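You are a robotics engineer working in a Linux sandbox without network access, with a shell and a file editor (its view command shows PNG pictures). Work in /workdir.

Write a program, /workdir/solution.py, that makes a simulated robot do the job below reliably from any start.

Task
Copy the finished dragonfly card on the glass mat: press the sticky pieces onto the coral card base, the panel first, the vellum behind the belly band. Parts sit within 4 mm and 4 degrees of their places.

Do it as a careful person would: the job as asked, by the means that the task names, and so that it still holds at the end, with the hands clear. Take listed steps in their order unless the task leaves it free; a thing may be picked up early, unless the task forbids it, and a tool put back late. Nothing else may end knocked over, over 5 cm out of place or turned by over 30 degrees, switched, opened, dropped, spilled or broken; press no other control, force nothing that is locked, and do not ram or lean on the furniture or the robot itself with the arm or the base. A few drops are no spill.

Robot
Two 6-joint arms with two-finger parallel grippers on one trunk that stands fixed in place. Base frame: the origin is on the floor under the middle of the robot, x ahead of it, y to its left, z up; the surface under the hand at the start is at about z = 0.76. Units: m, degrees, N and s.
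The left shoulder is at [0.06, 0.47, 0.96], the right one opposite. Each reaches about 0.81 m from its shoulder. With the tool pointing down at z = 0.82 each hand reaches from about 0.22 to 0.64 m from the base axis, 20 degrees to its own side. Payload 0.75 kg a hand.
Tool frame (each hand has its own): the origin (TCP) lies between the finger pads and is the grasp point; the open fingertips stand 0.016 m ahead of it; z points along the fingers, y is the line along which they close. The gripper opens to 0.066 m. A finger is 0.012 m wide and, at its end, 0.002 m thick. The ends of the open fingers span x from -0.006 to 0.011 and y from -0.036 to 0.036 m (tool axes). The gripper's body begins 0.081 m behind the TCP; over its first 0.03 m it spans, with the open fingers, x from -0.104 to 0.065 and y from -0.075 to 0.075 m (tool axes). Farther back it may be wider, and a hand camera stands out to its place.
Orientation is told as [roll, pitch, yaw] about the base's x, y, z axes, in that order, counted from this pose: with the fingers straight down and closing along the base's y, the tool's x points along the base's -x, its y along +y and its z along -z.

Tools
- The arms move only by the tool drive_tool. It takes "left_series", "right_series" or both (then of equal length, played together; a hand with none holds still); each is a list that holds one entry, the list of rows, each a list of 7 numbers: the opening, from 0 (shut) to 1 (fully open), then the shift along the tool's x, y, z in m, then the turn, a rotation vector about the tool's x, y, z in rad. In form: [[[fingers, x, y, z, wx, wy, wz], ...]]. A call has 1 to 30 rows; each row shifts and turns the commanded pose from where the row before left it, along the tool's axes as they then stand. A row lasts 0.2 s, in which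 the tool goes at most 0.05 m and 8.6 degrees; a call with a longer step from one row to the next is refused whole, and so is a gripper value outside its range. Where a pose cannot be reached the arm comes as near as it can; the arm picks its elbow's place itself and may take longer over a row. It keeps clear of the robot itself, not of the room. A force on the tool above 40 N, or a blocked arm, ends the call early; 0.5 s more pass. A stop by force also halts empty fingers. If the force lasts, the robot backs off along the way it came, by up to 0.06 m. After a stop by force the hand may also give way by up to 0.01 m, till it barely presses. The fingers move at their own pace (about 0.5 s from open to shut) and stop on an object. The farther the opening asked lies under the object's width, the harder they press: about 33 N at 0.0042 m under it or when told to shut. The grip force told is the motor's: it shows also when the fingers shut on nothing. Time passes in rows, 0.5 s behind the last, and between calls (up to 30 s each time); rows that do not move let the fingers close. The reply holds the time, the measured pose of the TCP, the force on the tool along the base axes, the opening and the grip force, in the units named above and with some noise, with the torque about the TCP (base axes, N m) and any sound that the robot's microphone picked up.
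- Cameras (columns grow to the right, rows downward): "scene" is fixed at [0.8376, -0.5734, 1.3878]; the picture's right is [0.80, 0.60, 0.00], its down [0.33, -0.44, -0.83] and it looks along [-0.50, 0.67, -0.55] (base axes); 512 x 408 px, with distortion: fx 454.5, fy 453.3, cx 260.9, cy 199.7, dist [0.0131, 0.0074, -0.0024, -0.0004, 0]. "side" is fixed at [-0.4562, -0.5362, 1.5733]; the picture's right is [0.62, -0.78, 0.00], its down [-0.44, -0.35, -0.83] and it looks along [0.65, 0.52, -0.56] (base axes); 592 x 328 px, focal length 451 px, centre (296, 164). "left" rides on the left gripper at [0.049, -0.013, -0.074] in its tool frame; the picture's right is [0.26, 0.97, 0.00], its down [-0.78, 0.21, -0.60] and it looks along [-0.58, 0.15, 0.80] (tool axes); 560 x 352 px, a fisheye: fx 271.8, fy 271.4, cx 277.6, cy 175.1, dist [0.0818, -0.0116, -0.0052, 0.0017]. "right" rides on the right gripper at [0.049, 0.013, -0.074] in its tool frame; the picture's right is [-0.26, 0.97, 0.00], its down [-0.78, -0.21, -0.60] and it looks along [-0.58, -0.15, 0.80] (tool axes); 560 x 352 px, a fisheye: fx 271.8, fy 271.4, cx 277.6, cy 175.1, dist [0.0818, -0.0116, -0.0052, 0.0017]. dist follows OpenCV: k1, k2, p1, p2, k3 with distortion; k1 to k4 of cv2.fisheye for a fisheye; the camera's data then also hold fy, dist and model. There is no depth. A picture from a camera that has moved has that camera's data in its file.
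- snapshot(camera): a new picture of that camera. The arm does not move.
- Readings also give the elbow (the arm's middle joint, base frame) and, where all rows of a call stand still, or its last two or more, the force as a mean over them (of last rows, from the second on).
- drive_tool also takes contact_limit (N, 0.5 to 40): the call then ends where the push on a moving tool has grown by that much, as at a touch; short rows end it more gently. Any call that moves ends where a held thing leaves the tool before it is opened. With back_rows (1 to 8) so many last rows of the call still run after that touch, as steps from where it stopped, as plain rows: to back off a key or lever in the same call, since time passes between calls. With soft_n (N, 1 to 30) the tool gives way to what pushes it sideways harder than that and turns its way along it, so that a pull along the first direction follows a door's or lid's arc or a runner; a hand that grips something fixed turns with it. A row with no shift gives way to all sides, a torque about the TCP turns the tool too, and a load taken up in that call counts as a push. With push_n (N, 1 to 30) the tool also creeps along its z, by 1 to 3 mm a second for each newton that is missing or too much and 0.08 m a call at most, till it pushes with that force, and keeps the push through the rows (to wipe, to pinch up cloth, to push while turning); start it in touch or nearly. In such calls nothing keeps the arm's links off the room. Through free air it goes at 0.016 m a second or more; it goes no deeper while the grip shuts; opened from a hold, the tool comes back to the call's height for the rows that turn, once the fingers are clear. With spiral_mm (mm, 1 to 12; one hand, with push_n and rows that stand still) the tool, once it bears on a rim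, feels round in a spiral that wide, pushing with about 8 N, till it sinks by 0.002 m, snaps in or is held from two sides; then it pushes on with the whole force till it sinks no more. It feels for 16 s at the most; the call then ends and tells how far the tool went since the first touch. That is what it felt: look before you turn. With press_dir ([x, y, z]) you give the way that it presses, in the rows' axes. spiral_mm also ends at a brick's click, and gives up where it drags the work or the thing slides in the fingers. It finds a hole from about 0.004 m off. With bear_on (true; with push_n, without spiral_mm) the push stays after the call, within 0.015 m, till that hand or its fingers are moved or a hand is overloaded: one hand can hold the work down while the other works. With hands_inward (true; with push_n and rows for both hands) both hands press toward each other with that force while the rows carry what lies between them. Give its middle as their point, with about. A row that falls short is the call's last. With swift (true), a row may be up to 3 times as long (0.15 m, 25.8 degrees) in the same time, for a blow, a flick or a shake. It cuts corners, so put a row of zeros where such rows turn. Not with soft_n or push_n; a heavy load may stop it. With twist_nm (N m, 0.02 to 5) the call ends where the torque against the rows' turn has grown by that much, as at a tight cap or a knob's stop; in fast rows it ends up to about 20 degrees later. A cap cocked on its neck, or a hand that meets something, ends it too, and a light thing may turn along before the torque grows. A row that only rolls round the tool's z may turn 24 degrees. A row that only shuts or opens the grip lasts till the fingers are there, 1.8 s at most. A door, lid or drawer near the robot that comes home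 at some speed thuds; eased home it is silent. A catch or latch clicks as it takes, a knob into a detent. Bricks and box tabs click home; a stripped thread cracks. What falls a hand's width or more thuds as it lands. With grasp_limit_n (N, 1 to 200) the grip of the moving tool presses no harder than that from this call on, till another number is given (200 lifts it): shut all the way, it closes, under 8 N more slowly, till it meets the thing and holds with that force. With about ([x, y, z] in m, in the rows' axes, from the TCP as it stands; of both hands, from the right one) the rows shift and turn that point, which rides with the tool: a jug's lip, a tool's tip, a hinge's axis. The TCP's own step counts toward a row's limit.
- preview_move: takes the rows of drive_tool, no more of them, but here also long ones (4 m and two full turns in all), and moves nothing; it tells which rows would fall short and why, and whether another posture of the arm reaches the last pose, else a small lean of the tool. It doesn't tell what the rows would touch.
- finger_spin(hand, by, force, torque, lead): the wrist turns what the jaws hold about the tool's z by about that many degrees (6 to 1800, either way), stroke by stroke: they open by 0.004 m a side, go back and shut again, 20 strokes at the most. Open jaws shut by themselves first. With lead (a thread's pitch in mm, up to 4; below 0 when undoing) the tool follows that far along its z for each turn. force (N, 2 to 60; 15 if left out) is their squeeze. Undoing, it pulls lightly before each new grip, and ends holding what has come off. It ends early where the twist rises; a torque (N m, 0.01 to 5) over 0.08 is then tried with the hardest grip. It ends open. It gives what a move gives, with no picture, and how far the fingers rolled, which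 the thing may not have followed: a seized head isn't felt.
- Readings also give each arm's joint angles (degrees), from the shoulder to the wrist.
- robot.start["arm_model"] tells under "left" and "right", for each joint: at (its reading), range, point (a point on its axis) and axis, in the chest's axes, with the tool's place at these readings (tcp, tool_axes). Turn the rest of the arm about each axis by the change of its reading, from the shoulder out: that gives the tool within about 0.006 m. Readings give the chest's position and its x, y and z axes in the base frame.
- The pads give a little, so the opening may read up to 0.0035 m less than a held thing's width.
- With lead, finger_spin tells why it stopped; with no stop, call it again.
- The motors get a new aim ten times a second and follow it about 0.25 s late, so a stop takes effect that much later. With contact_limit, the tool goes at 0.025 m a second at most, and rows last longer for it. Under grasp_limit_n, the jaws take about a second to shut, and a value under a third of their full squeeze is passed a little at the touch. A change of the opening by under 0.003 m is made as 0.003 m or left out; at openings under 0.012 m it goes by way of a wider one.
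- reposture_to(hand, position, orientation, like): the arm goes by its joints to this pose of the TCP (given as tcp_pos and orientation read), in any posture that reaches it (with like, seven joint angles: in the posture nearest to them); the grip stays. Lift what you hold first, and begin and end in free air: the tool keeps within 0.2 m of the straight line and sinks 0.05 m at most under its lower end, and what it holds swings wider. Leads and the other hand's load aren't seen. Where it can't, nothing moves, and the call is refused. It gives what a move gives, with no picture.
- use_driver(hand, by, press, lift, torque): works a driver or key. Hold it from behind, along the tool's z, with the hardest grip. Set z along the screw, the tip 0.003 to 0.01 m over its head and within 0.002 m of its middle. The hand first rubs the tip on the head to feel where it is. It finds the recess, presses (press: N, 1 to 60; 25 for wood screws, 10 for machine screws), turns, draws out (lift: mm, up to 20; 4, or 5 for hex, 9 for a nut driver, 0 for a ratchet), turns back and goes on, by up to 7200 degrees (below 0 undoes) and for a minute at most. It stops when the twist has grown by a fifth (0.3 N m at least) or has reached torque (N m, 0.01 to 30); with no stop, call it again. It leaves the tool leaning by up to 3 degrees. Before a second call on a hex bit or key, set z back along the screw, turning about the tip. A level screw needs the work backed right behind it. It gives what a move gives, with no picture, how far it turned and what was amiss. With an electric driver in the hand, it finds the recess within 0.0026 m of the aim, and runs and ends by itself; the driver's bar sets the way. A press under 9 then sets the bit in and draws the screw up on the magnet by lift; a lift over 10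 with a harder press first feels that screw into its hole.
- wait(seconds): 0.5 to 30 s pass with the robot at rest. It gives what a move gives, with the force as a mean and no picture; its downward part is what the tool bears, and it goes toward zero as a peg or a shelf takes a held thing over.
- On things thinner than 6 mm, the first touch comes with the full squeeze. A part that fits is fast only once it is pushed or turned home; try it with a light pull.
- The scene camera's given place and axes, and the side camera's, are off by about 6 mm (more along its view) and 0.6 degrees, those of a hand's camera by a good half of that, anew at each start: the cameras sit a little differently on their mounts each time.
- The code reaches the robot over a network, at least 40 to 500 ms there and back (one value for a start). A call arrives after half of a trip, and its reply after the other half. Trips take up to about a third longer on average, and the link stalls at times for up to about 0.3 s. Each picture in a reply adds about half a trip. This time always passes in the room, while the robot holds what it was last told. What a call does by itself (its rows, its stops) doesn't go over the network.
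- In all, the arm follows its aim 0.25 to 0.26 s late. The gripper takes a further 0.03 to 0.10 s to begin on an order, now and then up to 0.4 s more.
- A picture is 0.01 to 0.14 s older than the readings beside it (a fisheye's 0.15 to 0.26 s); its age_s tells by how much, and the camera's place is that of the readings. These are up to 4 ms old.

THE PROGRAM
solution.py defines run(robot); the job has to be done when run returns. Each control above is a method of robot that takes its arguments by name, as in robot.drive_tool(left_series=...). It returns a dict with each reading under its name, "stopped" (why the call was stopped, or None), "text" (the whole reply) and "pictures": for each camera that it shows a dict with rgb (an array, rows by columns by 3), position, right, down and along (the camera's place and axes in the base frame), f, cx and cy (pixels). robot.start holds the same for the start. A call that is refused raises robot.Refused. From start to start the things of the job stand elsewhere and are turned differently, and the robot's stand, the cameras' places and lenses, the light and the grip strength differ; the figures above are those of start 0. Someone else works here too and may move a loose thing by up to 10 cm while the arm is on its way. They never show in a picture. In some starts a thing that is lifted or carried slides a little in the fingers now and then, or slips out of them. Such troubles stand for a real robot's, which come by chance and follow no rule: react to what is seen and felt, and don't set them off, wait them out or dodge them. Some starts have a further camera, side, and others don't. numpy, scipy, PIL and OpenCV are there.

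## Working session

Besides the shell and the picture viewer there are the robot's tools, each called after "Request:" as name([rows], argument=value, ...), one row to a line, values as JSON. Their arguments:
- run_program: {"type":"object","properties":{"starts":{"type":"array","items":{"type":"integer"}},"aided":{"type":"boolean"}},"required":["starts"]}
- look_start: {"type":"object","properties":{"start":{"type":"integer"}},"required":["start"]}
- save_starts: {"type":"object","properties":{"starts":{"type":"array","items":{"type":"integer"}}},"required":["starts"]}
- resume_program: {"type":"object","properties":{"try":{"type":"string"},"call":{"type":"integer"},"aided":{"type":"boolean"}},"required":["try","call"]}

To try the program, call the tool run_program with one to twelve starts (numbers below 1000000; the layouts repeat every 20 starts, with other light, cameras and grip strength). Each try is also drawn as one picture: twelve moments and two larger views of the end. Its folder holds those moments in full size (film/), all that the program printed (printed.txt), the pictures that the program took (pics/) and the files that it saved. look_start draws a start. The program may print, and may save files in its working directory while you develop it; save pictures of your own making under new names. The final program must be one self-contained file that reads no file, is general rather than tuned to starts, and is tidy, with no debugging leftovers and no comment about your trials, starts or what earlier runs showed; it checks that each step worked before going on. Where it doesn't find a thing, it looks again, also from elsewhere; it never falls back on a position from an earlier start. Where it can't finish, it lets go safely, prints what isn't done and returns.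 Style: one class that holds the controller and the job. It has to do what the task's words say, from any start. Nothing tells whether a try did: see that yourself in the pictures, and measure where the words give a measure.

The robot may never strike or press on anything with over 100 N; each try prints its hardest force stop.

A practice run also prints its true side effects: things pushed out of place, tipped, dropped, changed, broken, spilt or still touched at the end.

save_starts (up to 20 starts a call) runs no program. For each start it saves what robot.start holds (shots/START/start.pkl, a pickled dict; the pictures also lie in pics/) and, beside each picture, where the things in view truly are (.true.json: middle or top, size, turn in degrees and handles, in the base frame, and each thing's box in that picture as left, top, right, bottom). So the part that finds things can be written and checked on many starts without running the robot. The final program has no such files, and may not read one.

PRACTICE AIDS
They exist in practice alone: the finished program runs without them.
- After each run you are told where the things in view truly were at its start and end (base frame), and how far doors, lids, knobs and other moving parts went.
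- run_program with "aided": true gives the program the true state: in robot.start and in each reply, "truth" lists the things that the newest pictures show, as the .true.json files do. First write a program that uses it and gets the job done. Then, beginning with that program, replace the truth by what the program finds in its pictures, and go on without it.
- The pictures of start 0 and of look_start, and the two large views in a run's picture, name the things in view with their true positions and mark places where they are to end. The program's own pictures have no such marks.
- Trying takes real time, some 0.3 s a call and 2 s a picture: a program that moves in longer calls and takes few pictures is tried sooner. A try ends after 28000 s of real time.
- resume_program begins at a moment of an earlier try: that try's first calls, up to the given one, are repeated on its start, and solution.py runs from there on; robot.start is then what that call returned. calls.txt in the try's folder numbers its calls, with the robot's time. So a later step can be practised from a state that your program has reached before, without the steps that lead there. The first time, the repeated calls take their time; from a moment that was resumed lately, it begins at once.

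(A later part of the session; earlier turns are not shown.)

View /workdir/v/a.png

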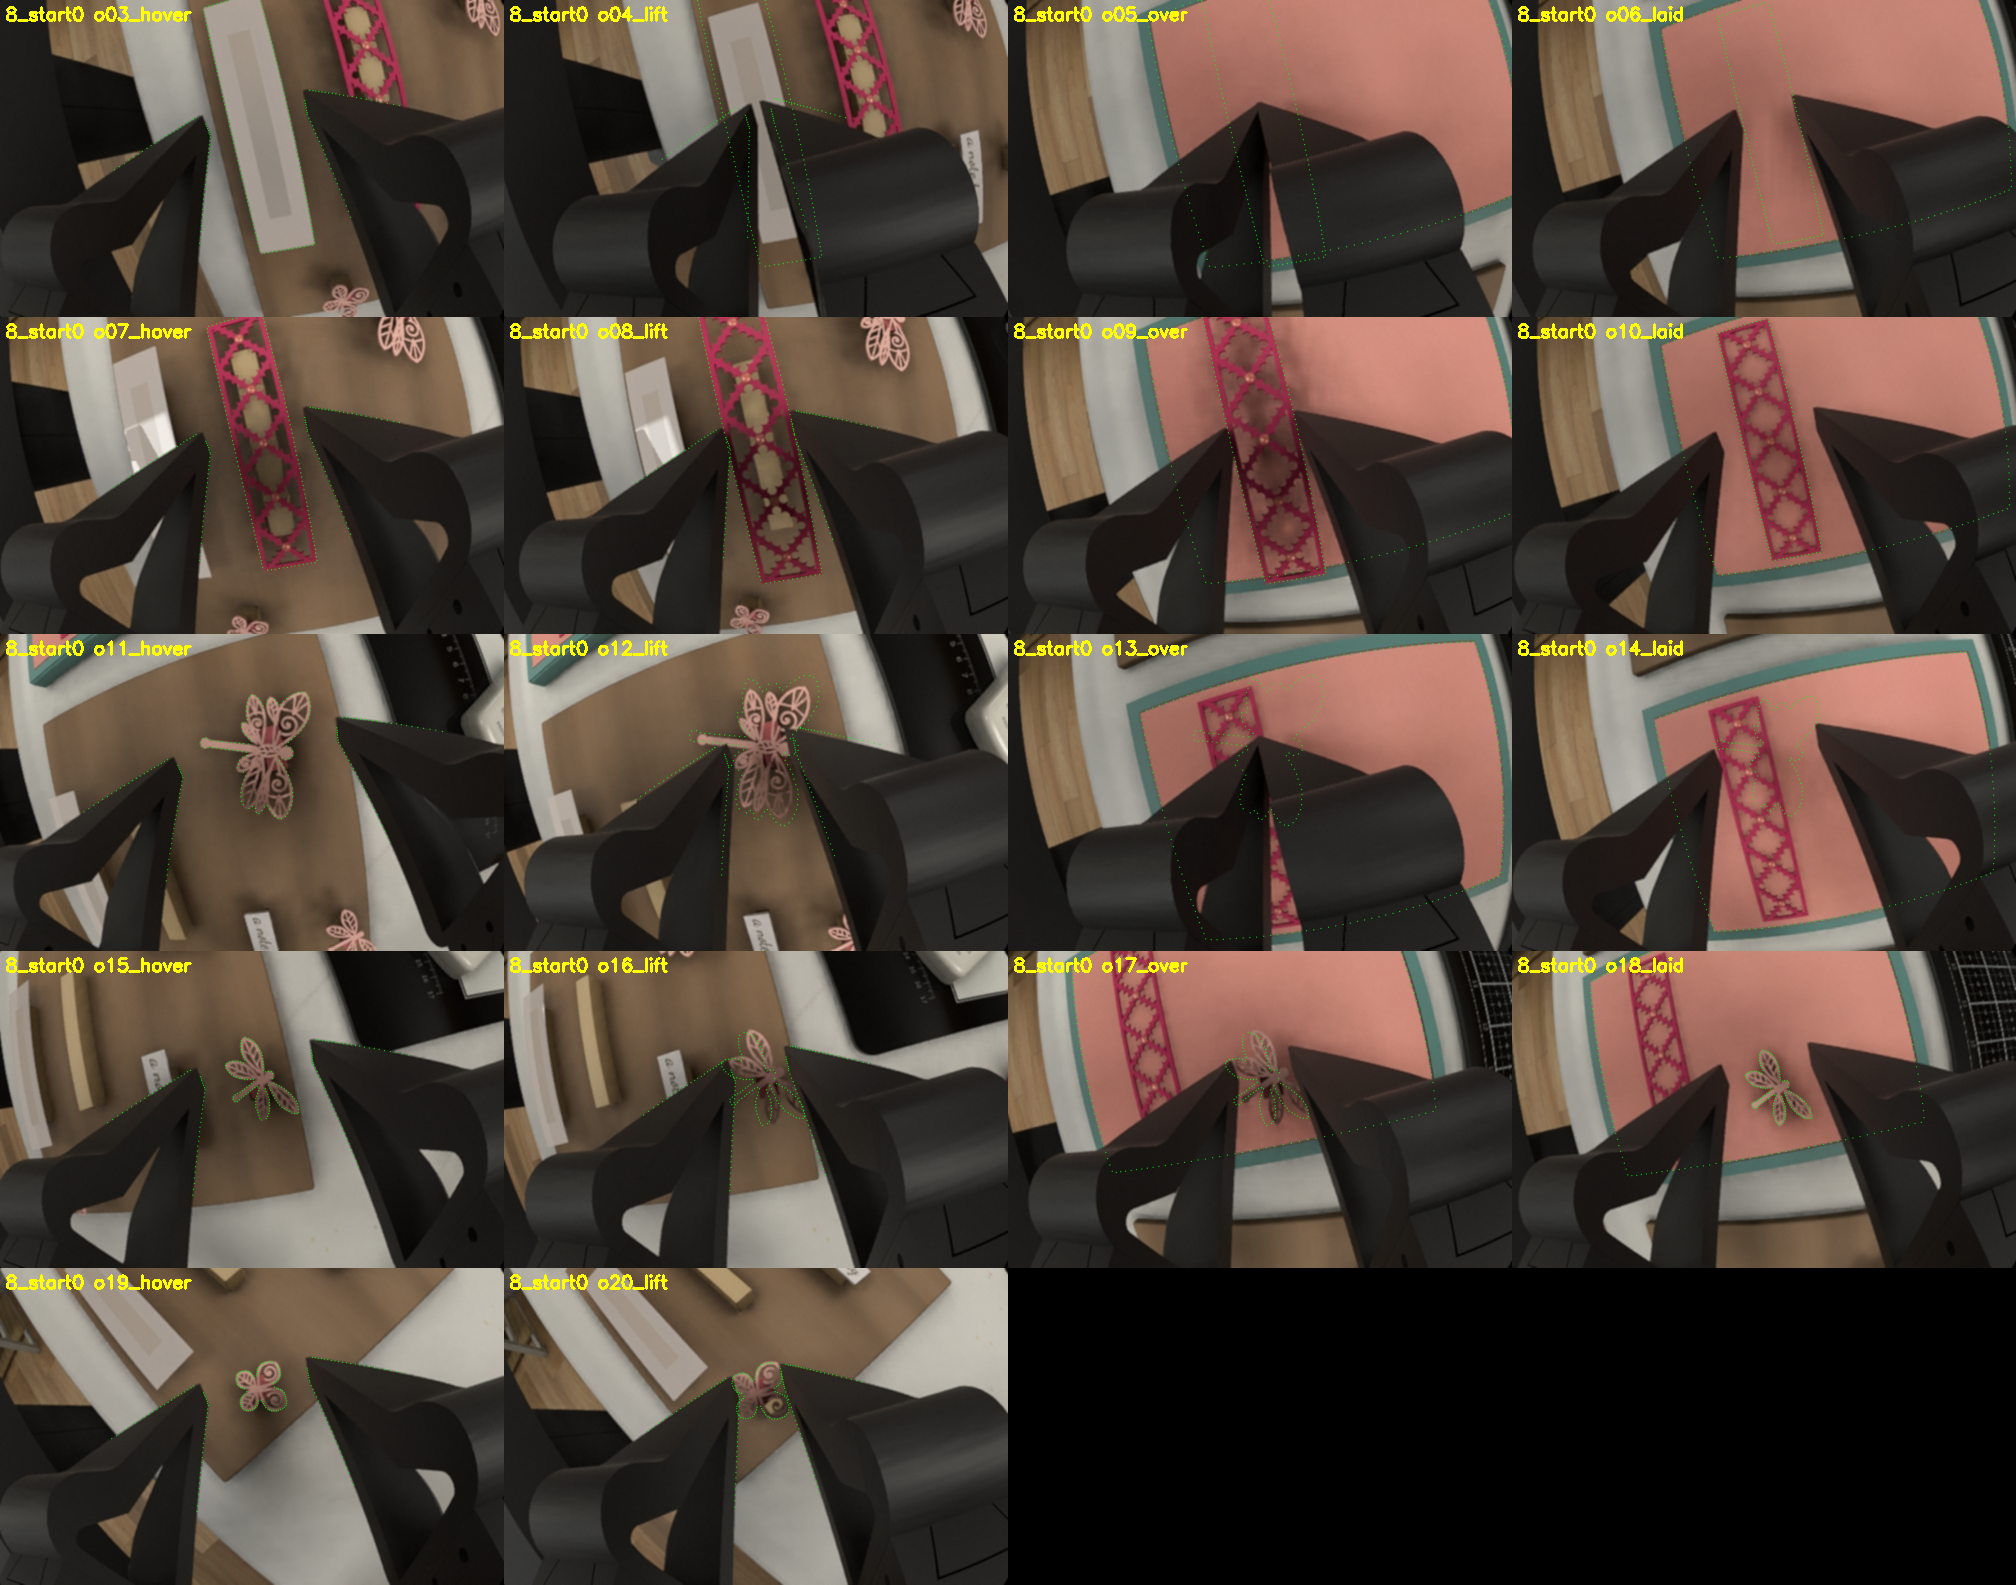

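```bash
cd /workdir; ls; wc -l core.py dev.py e1*.py; cat core.py
```

```text
core.py
dev.py
dev_head.py
dump.py
dump2.py
e1.py
e10.py
e11.py
e12.py
e2.py
e3.py
e4.py
e5.py
e6.py
e7.py
e8.py
e9.py
fit.py
kin.py
lay.py
lib.py
m0.py
pics
runs
sheet.py
shots
solution.py
start0
t1.py
t10.py
t11.py
t12.py
t2.py
t3.py
t4.py
t5.py
t6.py
t7.py
t8.py
t9.py
v
  467 core.py
  150 dev.py
   15 e1.py
   38 e10.py
   13 e11.py
   14 e12.py
  697 total
from types import SimpleNamespace

import cv2
import numpy as np
from numpy.linalg import inv, norm
from scipy.spatial.transform import Rotation

HANDS = ('left', 'right')
JOINTS = [0, 1, 3, 4, 5, 6]
MM, DEG = 0.001, np.pi / 180
TABLE = 0.76
FULL_OPENING = 66 * MM

# Outlines of the die-cuts in tenths of a millimetre, counter-clockwise round their middles.
BUTTERFLY = """-44,124 -70,103 -84,74 -78,46 -54,12 -59,8 -92,11 -109,2 -120,-15 -126,-37 -110,-58 -86,-68
    -70,-67 -46,-52 -40,-53 -34,-63 -36,-85 -32,-101 -13,-119 12,-124 34,-109 42,-90 41,-68 24,-40 32,-36
    74,-44 100,-36 118,-16 126,6 126,25 112,44 80,60 64,60 22,41 18,47 22,78 10,100 -18,120"""
SMALL_DRAGONFLY = """193,136 180,141 142,140 106,123 65,91 29,50 21,49 4,64 -16,60 -22,50 -20,33 -25,26
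    -100,32 -143,22 -168,9 -192,-18 -194,-35 -179,-47 -149,-55 -125,-55 -84,-46 -81,-53 -99,-83 -103,-123
    -95,-139 -80,-141 -50,-128 -30,-110 -6,-62 -3,-34 5,-28 12,-34 40,-96 51,-133 60,-141 74,-141 82,-133
    82,-121 70,-105 35,-29 35,-13 44,-13 84,-37 126,-46 181,-38 192,-31 194,-22 173,1 146,14 99,21 38,11
    32,25 41,31 109,46 149,68 187,109"""
LARGE_DRAGONFLY = """-249,256 -255,228 -253,209 -238,166 -216,130 -252,115 -263,99 -256,88 -238,76 -221,72
    -217,64 -275,43 -293,27 -293,15 -281,2 -250,-15 -212,-25 -176,-27 -173,-34 -180,-49 -172,-57 -150,-59
    -126,-54 -80,-24 -70,-27 -136,-212 -154,-233 -156,-247 -148,-261 -128,-267 -111,-257 -108,-227 -44,-62
    -38,-57 -30,-62 -27,-81 -17,-100 14,-123 34,-120 42,-104 41,-85 48,-81 98,-118 151,-137 173,-138
    211,-128 213,-117 205,-86 209,-82 241,-83 248,-77 243,-63 211,-28 273,-3 293,19 283,47 265,67 231,89
    170,105 87,96 10,71 5,79 23,90 32,105 25,132 11,141 -3,142 -19,135 -30,120 -38,119 -82,198 -126,241
    -153,256 -187,266 -223,267"""

# A finger's silhouette as its camera sees it, in mm (tool axes, y counted outward from the pad).
FINGER_EDGES = [((8.15, 2.43, 14.51), (15.54, 17.99, -21.86)),
                ((3.84, 0, 15.5), (-1.19, 0, 15.1)),
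                ((-1.84, -0.05, 14.56), (-16.5, 4.02, -25.95))]
FINGER_MIDDLE = (3, 8, -2)
FINGER_SHADOW = [(8.5, 2, 15.9), (8.5, 0, 15.9), (-1.7, 0, 15.5), (-16.5, 4, -26), (-31, 8, -66), (-60, 8, -100),
                 (-60, 90, -100), (22, 90, -35), (22, 27, -30), (15.5, 18, -22)]


def frame(rotation, origin):
    return np.vstack([np.column_stack([rotation, origin]), [0, 0, 0, 1]])


def rotation(vector):
    return cv2.Rodrigues(np.array(vector, float))[0]


def shift(x=0.0, y=0.0, z=0.0):
    return frame(np.eye(3), [x, y, z])


def turn(x=0.0, y=0.0, z=0.0):
    return frame(rotation([x, y, z]), [0, 0, 0])


def step_of(pose):
    """A pose as shift and rotation vector."""
    return np.r_[pose[:3, 3], Rotation.from_matrix(pose[:3, :3]).as_rotvec()]


def pose_of(step):
    return frame(rotation(step[3:]), step[:3])


def carry(pose, points):
    return points @ pose[:3, :3].T + pose[:3, 3]


def unit(vectors):
    return vectors / (norm(vectors, axis=-1, keepdims=True) + 1e-12)


def tool_pose(position, orientation):
    return frame(Rotation.from_euler('xyz', orientation, degrees=True).as_matrix() * [-1, 1, -1], position)


def rectangle(width, height):
    return np.array([(1, 1), (-1, 1), (-1, -1), (1, -1)]) * [width / 2 * MM, height / 2 * MM]


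def die_cut(text):
    return np.array([pair.split(',') for pair in text.split()], float) * MM / 10


class CardMaker:
    def __init__(self, robot):
        self.robot = robot
        self.now = robot.start
        self.arms = {hand: self.make_arm(hand) for hand in HANDS}
        self.things = {}
        self.slots = {}
        self.doubt = np.zeros((0, 0))
        for hand in HANDS:
            self.add_unknown((hand, 'joints'), np.array([1, 1, 1, 3, 3, 3]) * DEG)
            self.add_unknown((hand, 'camera'), np.repeat([4 * MM, 0.4 * DEG], 3))
        self.add_thing('card', rectangle(133, 181), (1, -0.5, 0), 4)
        self.add_thing('board', rectangle(240, 200), (0, 0, -1), 5)
        self.add_thing('panel', rectangle(123, 173), (1, -1, 0), 4)
        self.add_thing('vellum', rectangle(123, 27), (0, 0, 1), 2)
        self.add_thing('band', rectangle(123, 27), (0.5, -1, 0), 2)
        self.add_thing('label', rectangle(55, 13.5), (-0.75, 0.5, 0.5), 1.2)
        self.add_thing('large dragonfly', die_cut(LARGE_DRAGONFLY), (0, 1, 0), 2)
        self.add_thing('small dragonfly', die_cut(SMALL_DRAGONFLY), (0, 1, 0), 1.3)
        self.add_thing('butterfly', die_cut(BUTTERFLY), (0, 1, 0), 1)
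        self.add_unknown('fingers', np.zeros(6))

    # ---------------------------------------------------------------- kinematics

    def make_arm(self, hand):
        model = self.now['arm_model'][hand]
        chest = np.array(self.now['chest position'])
        picture = self.now['pictures'][hand]
        axes = np.array([picture['right'], picture['down'], picture['along']]).T
        camera = frame(Rotation.from_matrix(axes).as_matrix(), picture['position'])
        return SimpleNamespace(
            at=np.radians(model['at'])[JOINTS], limits=np.radians(model['range'])[JOINTS],
            points=np.array(model['point'])[JOINTS] + chest, axes=unit(np.array(model['axis'])[JOINTS]),
            tool=frame(Rotation.from_matrix(np.array(model['tool_axes']).T).as_matrix(), model['tcp'] + chest),
            mount=inv(self.reading(hand)) @ camera, offsets=np.zeros(6),
            aim=self.reading(hand), grip=1.0, way=np.zeros(6),
            slack=np.radians([[0, -0.95, -0.55, 0, 0, 0], [0.15, 1.05, 0.33, 0, 0, 0]]).T,
            slack_doubt=np.array([np.diag([0.5, width]) ** 2 for width in (0.1, 0.4, 0.15, 0, 0, 0)]) * DEG ** 2)

    def reading(self, hand):
        return tool_pose(self.now[hand + '_tcp_pos'], self.now[hand + '_orientation'])

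    def forward(self, hand, angles):
        """The tool's pose at these joint angles, and its Jacobian."""
        arm = self.arms[hand]
        pose, points, axes = np.eye(4), [], []
        for point, axis, angle in zip(arm.points, arm.axes, angles - arm.at):
            points.append(carry(pose, point))
            axes.append(pose[:3, :3] @ axis)
            swing = rotation(axis * angle)
            pose = pose @ frame(swing, point - swing @ point)
        pose = pose @ arm.tool
        return pose, np.hstack([np.cross(axes, pose[:3, 3] - points), axes]).T

    @staticmethod
    def gap(start, goal):
        """The shift and the turn, along the base's axes, from one pose to another."""
        return np.r_[goal[:3, 3] - start[:3, 3], step_of(goal @ inv(start))[3:]]

    def inverse(self, hand, goal, angles):
        low, high = self.arms[hand].limits.T
        for _ in range(50):
            pose, jacobian = self.forward(hand, angles)
            error = self.gap(pose, goal)
            if np.abs(error).max() < 1e-5:
                return angles
            change = np.linalg.solve(jacobian.T @ jacobian + 1e-6 * np.eye(6), jacobian.T @ error)
            angles = np.clip(angles + change * min(1, 0.3 / np.abs(change).max()), low, high)
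        raise RuntimeError(f'the {hand} hand cannot reach {goal[:3, 3].round(3)}')

    def angles(self, hand):
        """The joint readings, sharpened by the finer reading of the tool's pose."""
        angles = np.radians(self.now[hand + '_joint angles'])[JOINTS]
        pose, jacobian = self.forward(hand, angles)
        weight = np.repeat([7.0, 1.2], 3)
        system = np.vstack([jacobian * weight[:, None], np.eye(6)])
        target = np.r_[self.gap(pose, self.reading(hand)) * weight, np.zeros(6)]
        return angles + np.linalg.lstsq(system, target, rcond=None)[0]

    def tool(self, hand):
        """Where the tool truly is, as far as the pictures have shown."""
        return self.forward(hand, self.angles(hand) + self.arms[hand].offsets)[0]

    # ---------------------------------------------------------------- motion

    def command(self, hand, aims, **options):
        arm, rows = self.arms[hand], []
        for aim in aims:
            step = step_of(inv(arm.aim) @ aim)
            count = int(max(1, np.ceil(norm(step[:3]) / 0.048), np.ceil(norm(step[3:]) / 0.145)))
            step /= count
            rows += [[arm.grip, *rotation(step[3:] * i).T @ step[:3], *step[3:]] for i in range(count)]
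            arm.aim = aim
        for first in range(0, len(rows), 30):
            series = [np.array(rows[first:first + 30]).tolist()]
            self.now = self.robot.drive_tool(**{hand + '_series': series}, **options)
            if self.now['stopped']:
                arm.aim = self.reading(hand)
                return False
        return True

    def follow(self, hand, path, free=True):
        """Lead the joints through a list of readings, aiming ahead of them by their slack."""
        arm = self.arms[hand]
        start = mark = self.angles(hand)
        aims, run = [], np.zeros(6)
        for angles in path:
            moves = np.abs(angles - mark) > 0.03 * DEG
            way = np.where(moves, np.sign(angles - mark), arm.way)
            run = np.where(way == arm.way, run, 0) + moves * np.abs(angles - mark)
            arm.way, mark = way, np.where(moves, angles, mark)
            aimed = angles + arm.slack[:, 0] + way * arm.slack[:, 1]
            aims.append(self.forward(hand, aimed)[0])
        done = self.command(hand, aims + aims[-1:])
        if done and free:
            self.learn_slack(hand, aimed, self.angles(hand) - start, run)
        return done

    def learn_slack(self, hand, aimed, moved, run):
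        """A joint rests short of its aim by a sag plus its friction; track both for each joint."""
        arm = self.arms[hand]
        travel = 0.02 * DEG + 0.012 * norm(moved[1:3]) + 0.004 * norm(moved)
        for joint, seen in enumerate(aimed - self.angles(hand)):
            sticky = arm.slack[joint, 1] > 0
            row = np.array([1, arm.way[joint]])
            doubt = arm.slack_doubt[joint] + np.diag([1, 0.1 * sticky]) * travel ** 2
            surprise = seen - row @ arm.slack[joint]
            if sticky and abs(moved[joint]) < 0.03 * DEG and run[joint] > 0:
                arm.slack[joint] += np.array([arm.way[joint], 0.5]) * min(run[joint], 0.1 * DEG) / 2
            elif not sticky or run[joint] > 0:
                gain = doubt @ row / (row @ doubt @ row + ((0.08 if joint < 3 else 0.25) * DEG) ** 2)
                arm.slack[joint] += gain * surprise
                doubt = doubt - np.outer(gain, row @ doubt)
            arm.slack_doubt[joint] = doubt

    def travel(self, hand, goal):
        """Go through free air, turning each joint evenly."""
        start, offsets = self.angles(hand), self.arms[hand].offsets
        end = self.inverse(hand, goal, start + offsets) - offsets
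        count = int(np.abs(end - start).max() / (4.5 * DEG)) + 1
        return self.follow(hand, np.linspace(start, end, count + 1)[1:])

    def line(self, hand, goal, pace=15 * MM, free=True):
        """Go along a straight line, by at most pace a row."""
        offsets = self.arms[hand].offsets
        angles, start, path = self.angles(hand) + offsets, self.tool(hand), []
        gap = self.gap(start, goal)
        count = int(max(norm(gap[:3]), norm(gap[3:]) * 0.2) / pace) + 1
        for part in np.linspace(0, 1, count + 1)[1:]:
            pose = frame(rotation(gap[3:] * part) @ start[:3, :3], start[:3, 3] + gap[:3] * part)
            angles = self.inverse(hand, pose, angles)
            path.append(angles - offsets)
        return self.follow(hand, path, free)

    def settle(self, hand, goal, within=1.0 * MM, tries=6):
        for _ in range(tries):
            gap = self.gap(self.tool(hand), goal)
            if norm(gap[:3]) < within and norm(gap[3:]) < 0.7 * DEG:
                return True
            self.line(hand, goal)
        return False

    def set_grip(self, hand, opening, force=200):
        arm = self.arms[hand]
        arm.grip = float(np.clip(opening / FULL_OPENING, 0, 1))
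        self.command(hand, [arm.aim], grasp_limit_n=force)
        return self.now[hand + '_gripper_width']

    # ---------------------------------------------------------------- what is known of hands and things

    def add_unknown(self, name, spread):
        self.slots[name] = slice(len(self.doubt), len(self.doubt) + 6)
        self.doubt = np.pad(self.doubt, (0, 6))
        self.loosen(name, spread)

    def loosen(self, name, spread):
        slot = self.slots[name]
        self.doubt[slot, slot] += np.diag(np.square(spread))

    def add_thing(self, name, corners, colour, spacing):
        """A flat thing is known by its outline and by the mix of colours that is higher inside it."""
        ring = np.vstack([corners, corners[:1]])
        along = np.r_[0, np.cumsum(norm(np.diff(ring, axis=0), axis=1))]
        marks = np.arange(0.5, along[-1] / MM / spacing) * spacing * MM
        before, points, after = (np.column_stack([np.interp(marks + lead, along, ring[:, 0]),
                                                  np.interp(marks + lead, along, ring[:, 1]), 0 * marks])
                                 for lead in (-0.6 * MM, 0, 0.6 * MM))
        smooth = norm(after - before, axis=1) > 1.1 * MM
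        tangents = unit(after - before)[smooth]
        self.things[name] = SimpleNamespace(
            name=name, corners=corners, colour=np.float32(colour), points=points[smooth], tangents=tangents,
            normals=np.cross(tangents, [0, 0, 1]), pose=np.eye(4), holder=None)
        self.add_unknown(name, np.zeros(6))

    def put(self, name, pose, spread, holder=None):
        """Start afresh on a thing's pose, which counts from its holder's tool or from the base."""
        slot = self.slots[name]
        self.doubt[slot, :] = self.doubt[:, slot] = 0
        self.loosen(name, spread)
        self.things[name].pose, self.things[name].holder = pose, holder

    def where(self, name):
        thing = self.things[name]
        return self.tool(thing.holder) @ thing.pose if thing.holder else thing.pose

    def fingers(self, view):
        points, tangents, normals = [], [], []
        for side in ([1, 1, 1], [1, -1, 1]):
            for start, end in np.array(FINGER_EDGES) * MM:
                line = np.linspace(start, end, int(norm(end - start) / (2.2 * MM)) + 4)
                points.append((line + [0, view.opening / 2, 0]) * side)
                tangents.append(np.tile(unit(end - start), (len(line), 1)) * side)
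                normals.append(unit(line - np.array(FINGER_MIDDLE) * MM) * side)
        return SimpleNamespace(name='fingers', colour=np.float32([-1, 0, 0]), points=np.vstack(points),
                               tangents=np.vstack(tangents), normals=np.vstack(normals),
                               pose=np.eye(4), holder=view.hand)

    def correct(self, change):
        for hand, arm in self.arms.items():
            arm.offsets = arm.offsets + change[self.slots[hand, 'joints']]
            arm.mount = arm.mount @ pose_of(change[self.slots[hand, 'camera']])
        for name, thing in self.things.items():
            thing.pose = thing.pose @ pose_of(change[self.slots[name]])

    # ---------------------------------------------------------------- seeing

    def snap(self, hand):
        picture = self.robot.snapshot(camera=hand)['pictures'][hand]
        return self.make_view(hand, picture)

    def make_view(self, hand, picture):
        view = SimpleNamespace(hand=hand, lens=picture, rgb=picture['rgb'].astype(np.float32),
                               angles={h: self.angles(h) for h in HANDS}, opening=self.now[hand + '_gripper_width'])
        hidden = np.zeros(view.rgb.shape[:2], np.uint8)
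        corners = np.array(FINGER_SHADOW) * MM + [0, view.opening / 2, 0]
        ring = np.linspace(corners, np.roll(corners, -1, axis=0), 8, axis=1).reshape(-1, 3)
        for side in ([1, 1, 1], [1, -1, 1]):
            cv2.fillPoly(hidden, [np.int32(self.project(view, carry(inv(self.arms[hand].mount), ring * side)) + 0.5)], 1)
        view.clear = np.float32(1 - cv2.dilate(hidden, np.ones((5, 5))))
        self.loosen((hand, 'joints'), np.array([0.03, 0.03, 0.03, 0.1, 0.1, 0.1]) * DEG)
        return view

    def without(self, view, *names):
        """The same view, with what these things cover left out."""
        clear = view.clear.copy()
        for thing in (self.things[name] for name in names):
            pixels = self.project(view, carry(inv(self.camera(view)) @ self.seen_at(view, thing), thing.points))
            cv2.fillPoly(clear, [np.int32(pixels + 0.5)], 0)
        return SimpleNamespace(**{**vars(view), 'clear': clear})

    def stance(self, view, hand):
        return self.forward(hand, view.angles[hand] + self.arms[hand].offsets)

    def camera(self, view):
        return self.stance(view, view.hand)[0] @ self.arms[view.hand].mount

    def seen_at(self, view, thing):
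        return self.stance(view, thing.holder)[0] @ thing.pose if thing.holder else thing.pose

    @staticmethod
    def project(view, points):
        """Pixels of points that are given in the fisheye camera's frame."""
        lens = view.lens
        radius = norm(points[..., :2], axis=-1) + 1e-12
        angle = np.minimum(np.arctan2(radius, points[..., 2]), 1.3)
        scale = angle * np.polyval([*lens['dist'][::-1], 1], angle ** 2) / radius
        return points[..., :2] * scale[..., None] * [lens['f'], lens['fy']] + [lens['cx'], lens['cy']]

    @staticmethod
    def sample(image, pixels):
        pixels = pixels.astype(np.float32)
        return cv2.remap(image, pixels[..., 0], pixels[..., 1], cv2.INTER_LINEAR)

    def find_edges(self, view, thing, reach):
        """Across each point of the outline, the steepest fall in the thing's colour within reach."""
        pose = inv(self.camera(view)) @ self.seen_at(view, thing)
        pixels, ahead, outward = (self.project(view, carry(pose, thing.points + 1e-4 * lead))
                                  for lead in (0, thing.tangents, thing.normals))
        ahead = unit(ahead - pixels)
        across = ahead[:, ::-1] * [-1, 1]
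        across *= np.sign(np.sum(across * (outward - pixels), axis=1, keepdims=True))
        offsets = np.arange(-reach - 1.5, reach + 1.6, 0.5)
        probes = pixels[:, None] + offsets[:, None] * across[:, None]
        image = view.rgb @ thing.colour
        profile = sum(self.sample(image, probes + side * ahead[:, None]) for side in (-1, 0, 1)) / 3
        clear = np.ones_like(view.clear) if thing.name == 'fingers' else view.clear
        free = self.sample(clear, probes) > 0.99
        fall = np.where(free[:, :-4] & free[:, 4:], profile[:, :-4] - profile[:, 4:], np.nan)
        offsets = offsets[2:-2]
        best = np.nan_to_num(fall * np.exp(-0.5 * (offsets / (reach + 1)) ** 2))[:, 1:-1].argmax(axis=1) + 1
        before, peak, after = (fall[np.arange(len(best)), best + i] for i in (-1, 0, 1))
        found = (peak > 5) & (before + after < 2 * peak - 1e-3) & (np.abs(before - after) < 2 * (2 * peak - before - after))
        if found.any():
            found &= peak > 0.25 * np.median(peak[found])
        place = offsets[best][found] + 0.25 * (before - after)[found] / (before + after - 2 * peak)[found]
        return SimpleNamespace(thing=thing, points=thing.points[found], across=across[found], miss=place,
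                               pixels=pixels[found] + place[:, None] * across[found],
                               in_view=np.isfinite(fall[:, len(offsets) // 2]).sum())

    def edge_equations(self, view, edges):
        """How far the found edges lie from the expected ones, and how that hangs on each unknown."""
        camera, pose = self.camera(view), self.seen_at(view, edges.thing)
        points = carry(pose, edges.points)
        miss, *nudged = (np.sum((edges.pixels - self.project(view, carry(inv(camera), points + nudge)))
                                * edges.across, axis=1) for nudge in np.vstack([np.zeros(3), 1e-5 * np.eye(3)]))
        slope = (miss - np.array(nudged)).T / 1e-5

        def about(origin, axes):
            return np.hstack([slope @ axes, np.cross(points - origin[:3, 3], slope) @ axes])

        rows = np.zeros((len(points), len(self.doubt)))
        rows[:, self.slots[edges.thing.name]] += about(pose, pose[:3, :3])
        rows[:, self.slots[view.hand, 'camera']] -= about(camera, camera[:3, :3])
        for hand, sign in ((view.hand, -1), (edges.thing.holder, 1)):
            if hand:
                tool, jacobian = self.stance(view, hand)
                rows[:, self.slots[hand, 'joints']] += sign * about(tool, np.eye(3)) @ jacobian
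        return rows, miss

    def fit(self, view, thing, reach=6, share=0.6, least=0.25):
        """Fit hands and things to one outline (an iterated Kalman step); undone if the outline isn't there."""
        kept = [(arm, arm.offsets, arm.mount) for arm in self.arms.values()]
        poses = {name: other.pose for name, other in self.things.items()}
        total, spread = np.zeros(len(self.doubt)), np.eye(len(self.doubt))
        for span in [r for r in (20, 13, 9, 6, 4, 3, 2, 2) if r <= reach]:
            edges = self.find_edges(view, thing, span)
            for _ in range(3):
                rows, miss = self.edge_equations(view, edges)
                weight = 1 / (1 + (miss / (0.3 * span)) ** 2) / 0.8 ** 2
                spread = np.eye(len(total)) + self.doubt @ (rows.T * weight) @ rows
                change = np.linalg.solve(spread, self.doubt @ (rows.T * weight) @ (miss + rows @ total)) - total
                self.correct(change)
                total += change
        edges = self.find_edges(view, thing, 2)
        hits = np.sum(np.abs(edges.miss) < 0.9)
        self.last = (int(hits), int(edges.in_view), len(thing.points))
        if hits >= max(share * edges.in_view, least * len(thing.points)):
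            self.doubt = np.linalg.solve(spread, self.doubt)
            self.doubt = (self.doubt + self.doubt.T) / 2
            return True
        for arm, offsets, mount in kept:
            arm.offsets, arm.mount = offsets, mount
        for name, pose in poses.items():
            self.things[name].pose = pose
        return False

    def search(self, view, thing, plane, span, yaws, grain, apart=()):
        """Slide and turn the outline over a plane; the pose at which the picture's edges suit it best."""
        size = int(norm(thing.corners, axis=1).max() / grain) + 2
        xs, ys = (np.arange(-n, n + 1) * grain for n in (np.array(span) / grain).astype(int) + size)
        grid = carry(plane, np.stack([*np.meshgrid(xs, ys), np.zeros((len(ys), len(xs)))], axis=-1))
        pixels = self.project(view, carry(inv(self.camera(view)), grid))
        image = cv2.GaussianBlur(self.sample(view.rgb @ thing.colour, pixels), (0, 0), 1.2)
        clear = self.sample(view.clear, pixels) > 0.99
        for name in apart:
            other = self.things[name]
            clear &= np.any(np.abs(carry(inv(other.pose), grid)[..., :2]) > other.corners.max(axis=0) + 10 * MM, axis=-1)
        slope = np.dstack(np.gradient(image)[::-1]) * cv2.erode(np.uint8(clear), np.ones((5, 5)))[..., None]
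        slope /= norm(slope, axis=2, keepdims=True) + 3
        best = (-1, plane)
        for yaw in yaws:
            cells = np.round(carry(turn(z=yaw), thing.points) / grain).astype(int) + size
            stencil = np.zeros((2 * size + 1, 2 * size + 1, 2), np.float32)
            np.add.at(stencil, (cells[:, 1], cells[:, 0]), -carry(turn(z=yaw), thing.normals)[:, :2] / len(cells))
            _, score, _, (column, row) = cv2.minMaxLoc(cv2.matchTemplate(np.float32(slope), stencil, cv2.TM_CCORR))
            if score > best[0]:
                best = (score, plane @ shift(xs[column + size], ys[row + size]) @ turn(z=yaw))
        return best

    def align_camera(self, view):
        """Find how the hand's camera sits by the outline of the hand's own fingers."""
        arm, fingers = self.arms[view.hand], self.fingers(view)
        image = cv2.GaussianBlur(np.log(view.rgb.max(axis=2) + 10), (0, 0), 1.5)
        steps = np.arange(-10, 10.1, 1) * MM
        shifts = np.stack(np.meshgrid(steps, steps, steps[::2]), axis=-1).reshape(-1, 1, 3)
        inside, outside = (self.sample(image, self.project(view, carry(inv(arm.mount), fingers.points + lead) - shifts))
                           for lead in (-1.5 * MM * fingers.normals, 1.5 * MM * fingers.normals))
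        best = shifts[np.tanh(2 * (outside - inside)).sum(axis=1).argmax(), 0]
        mount, arm.mount = arm.mount, arm.mount @ shift(*best)
        if self.fit(view, fingers, 9):
            return True
        arm.mount = mount
        return False
```

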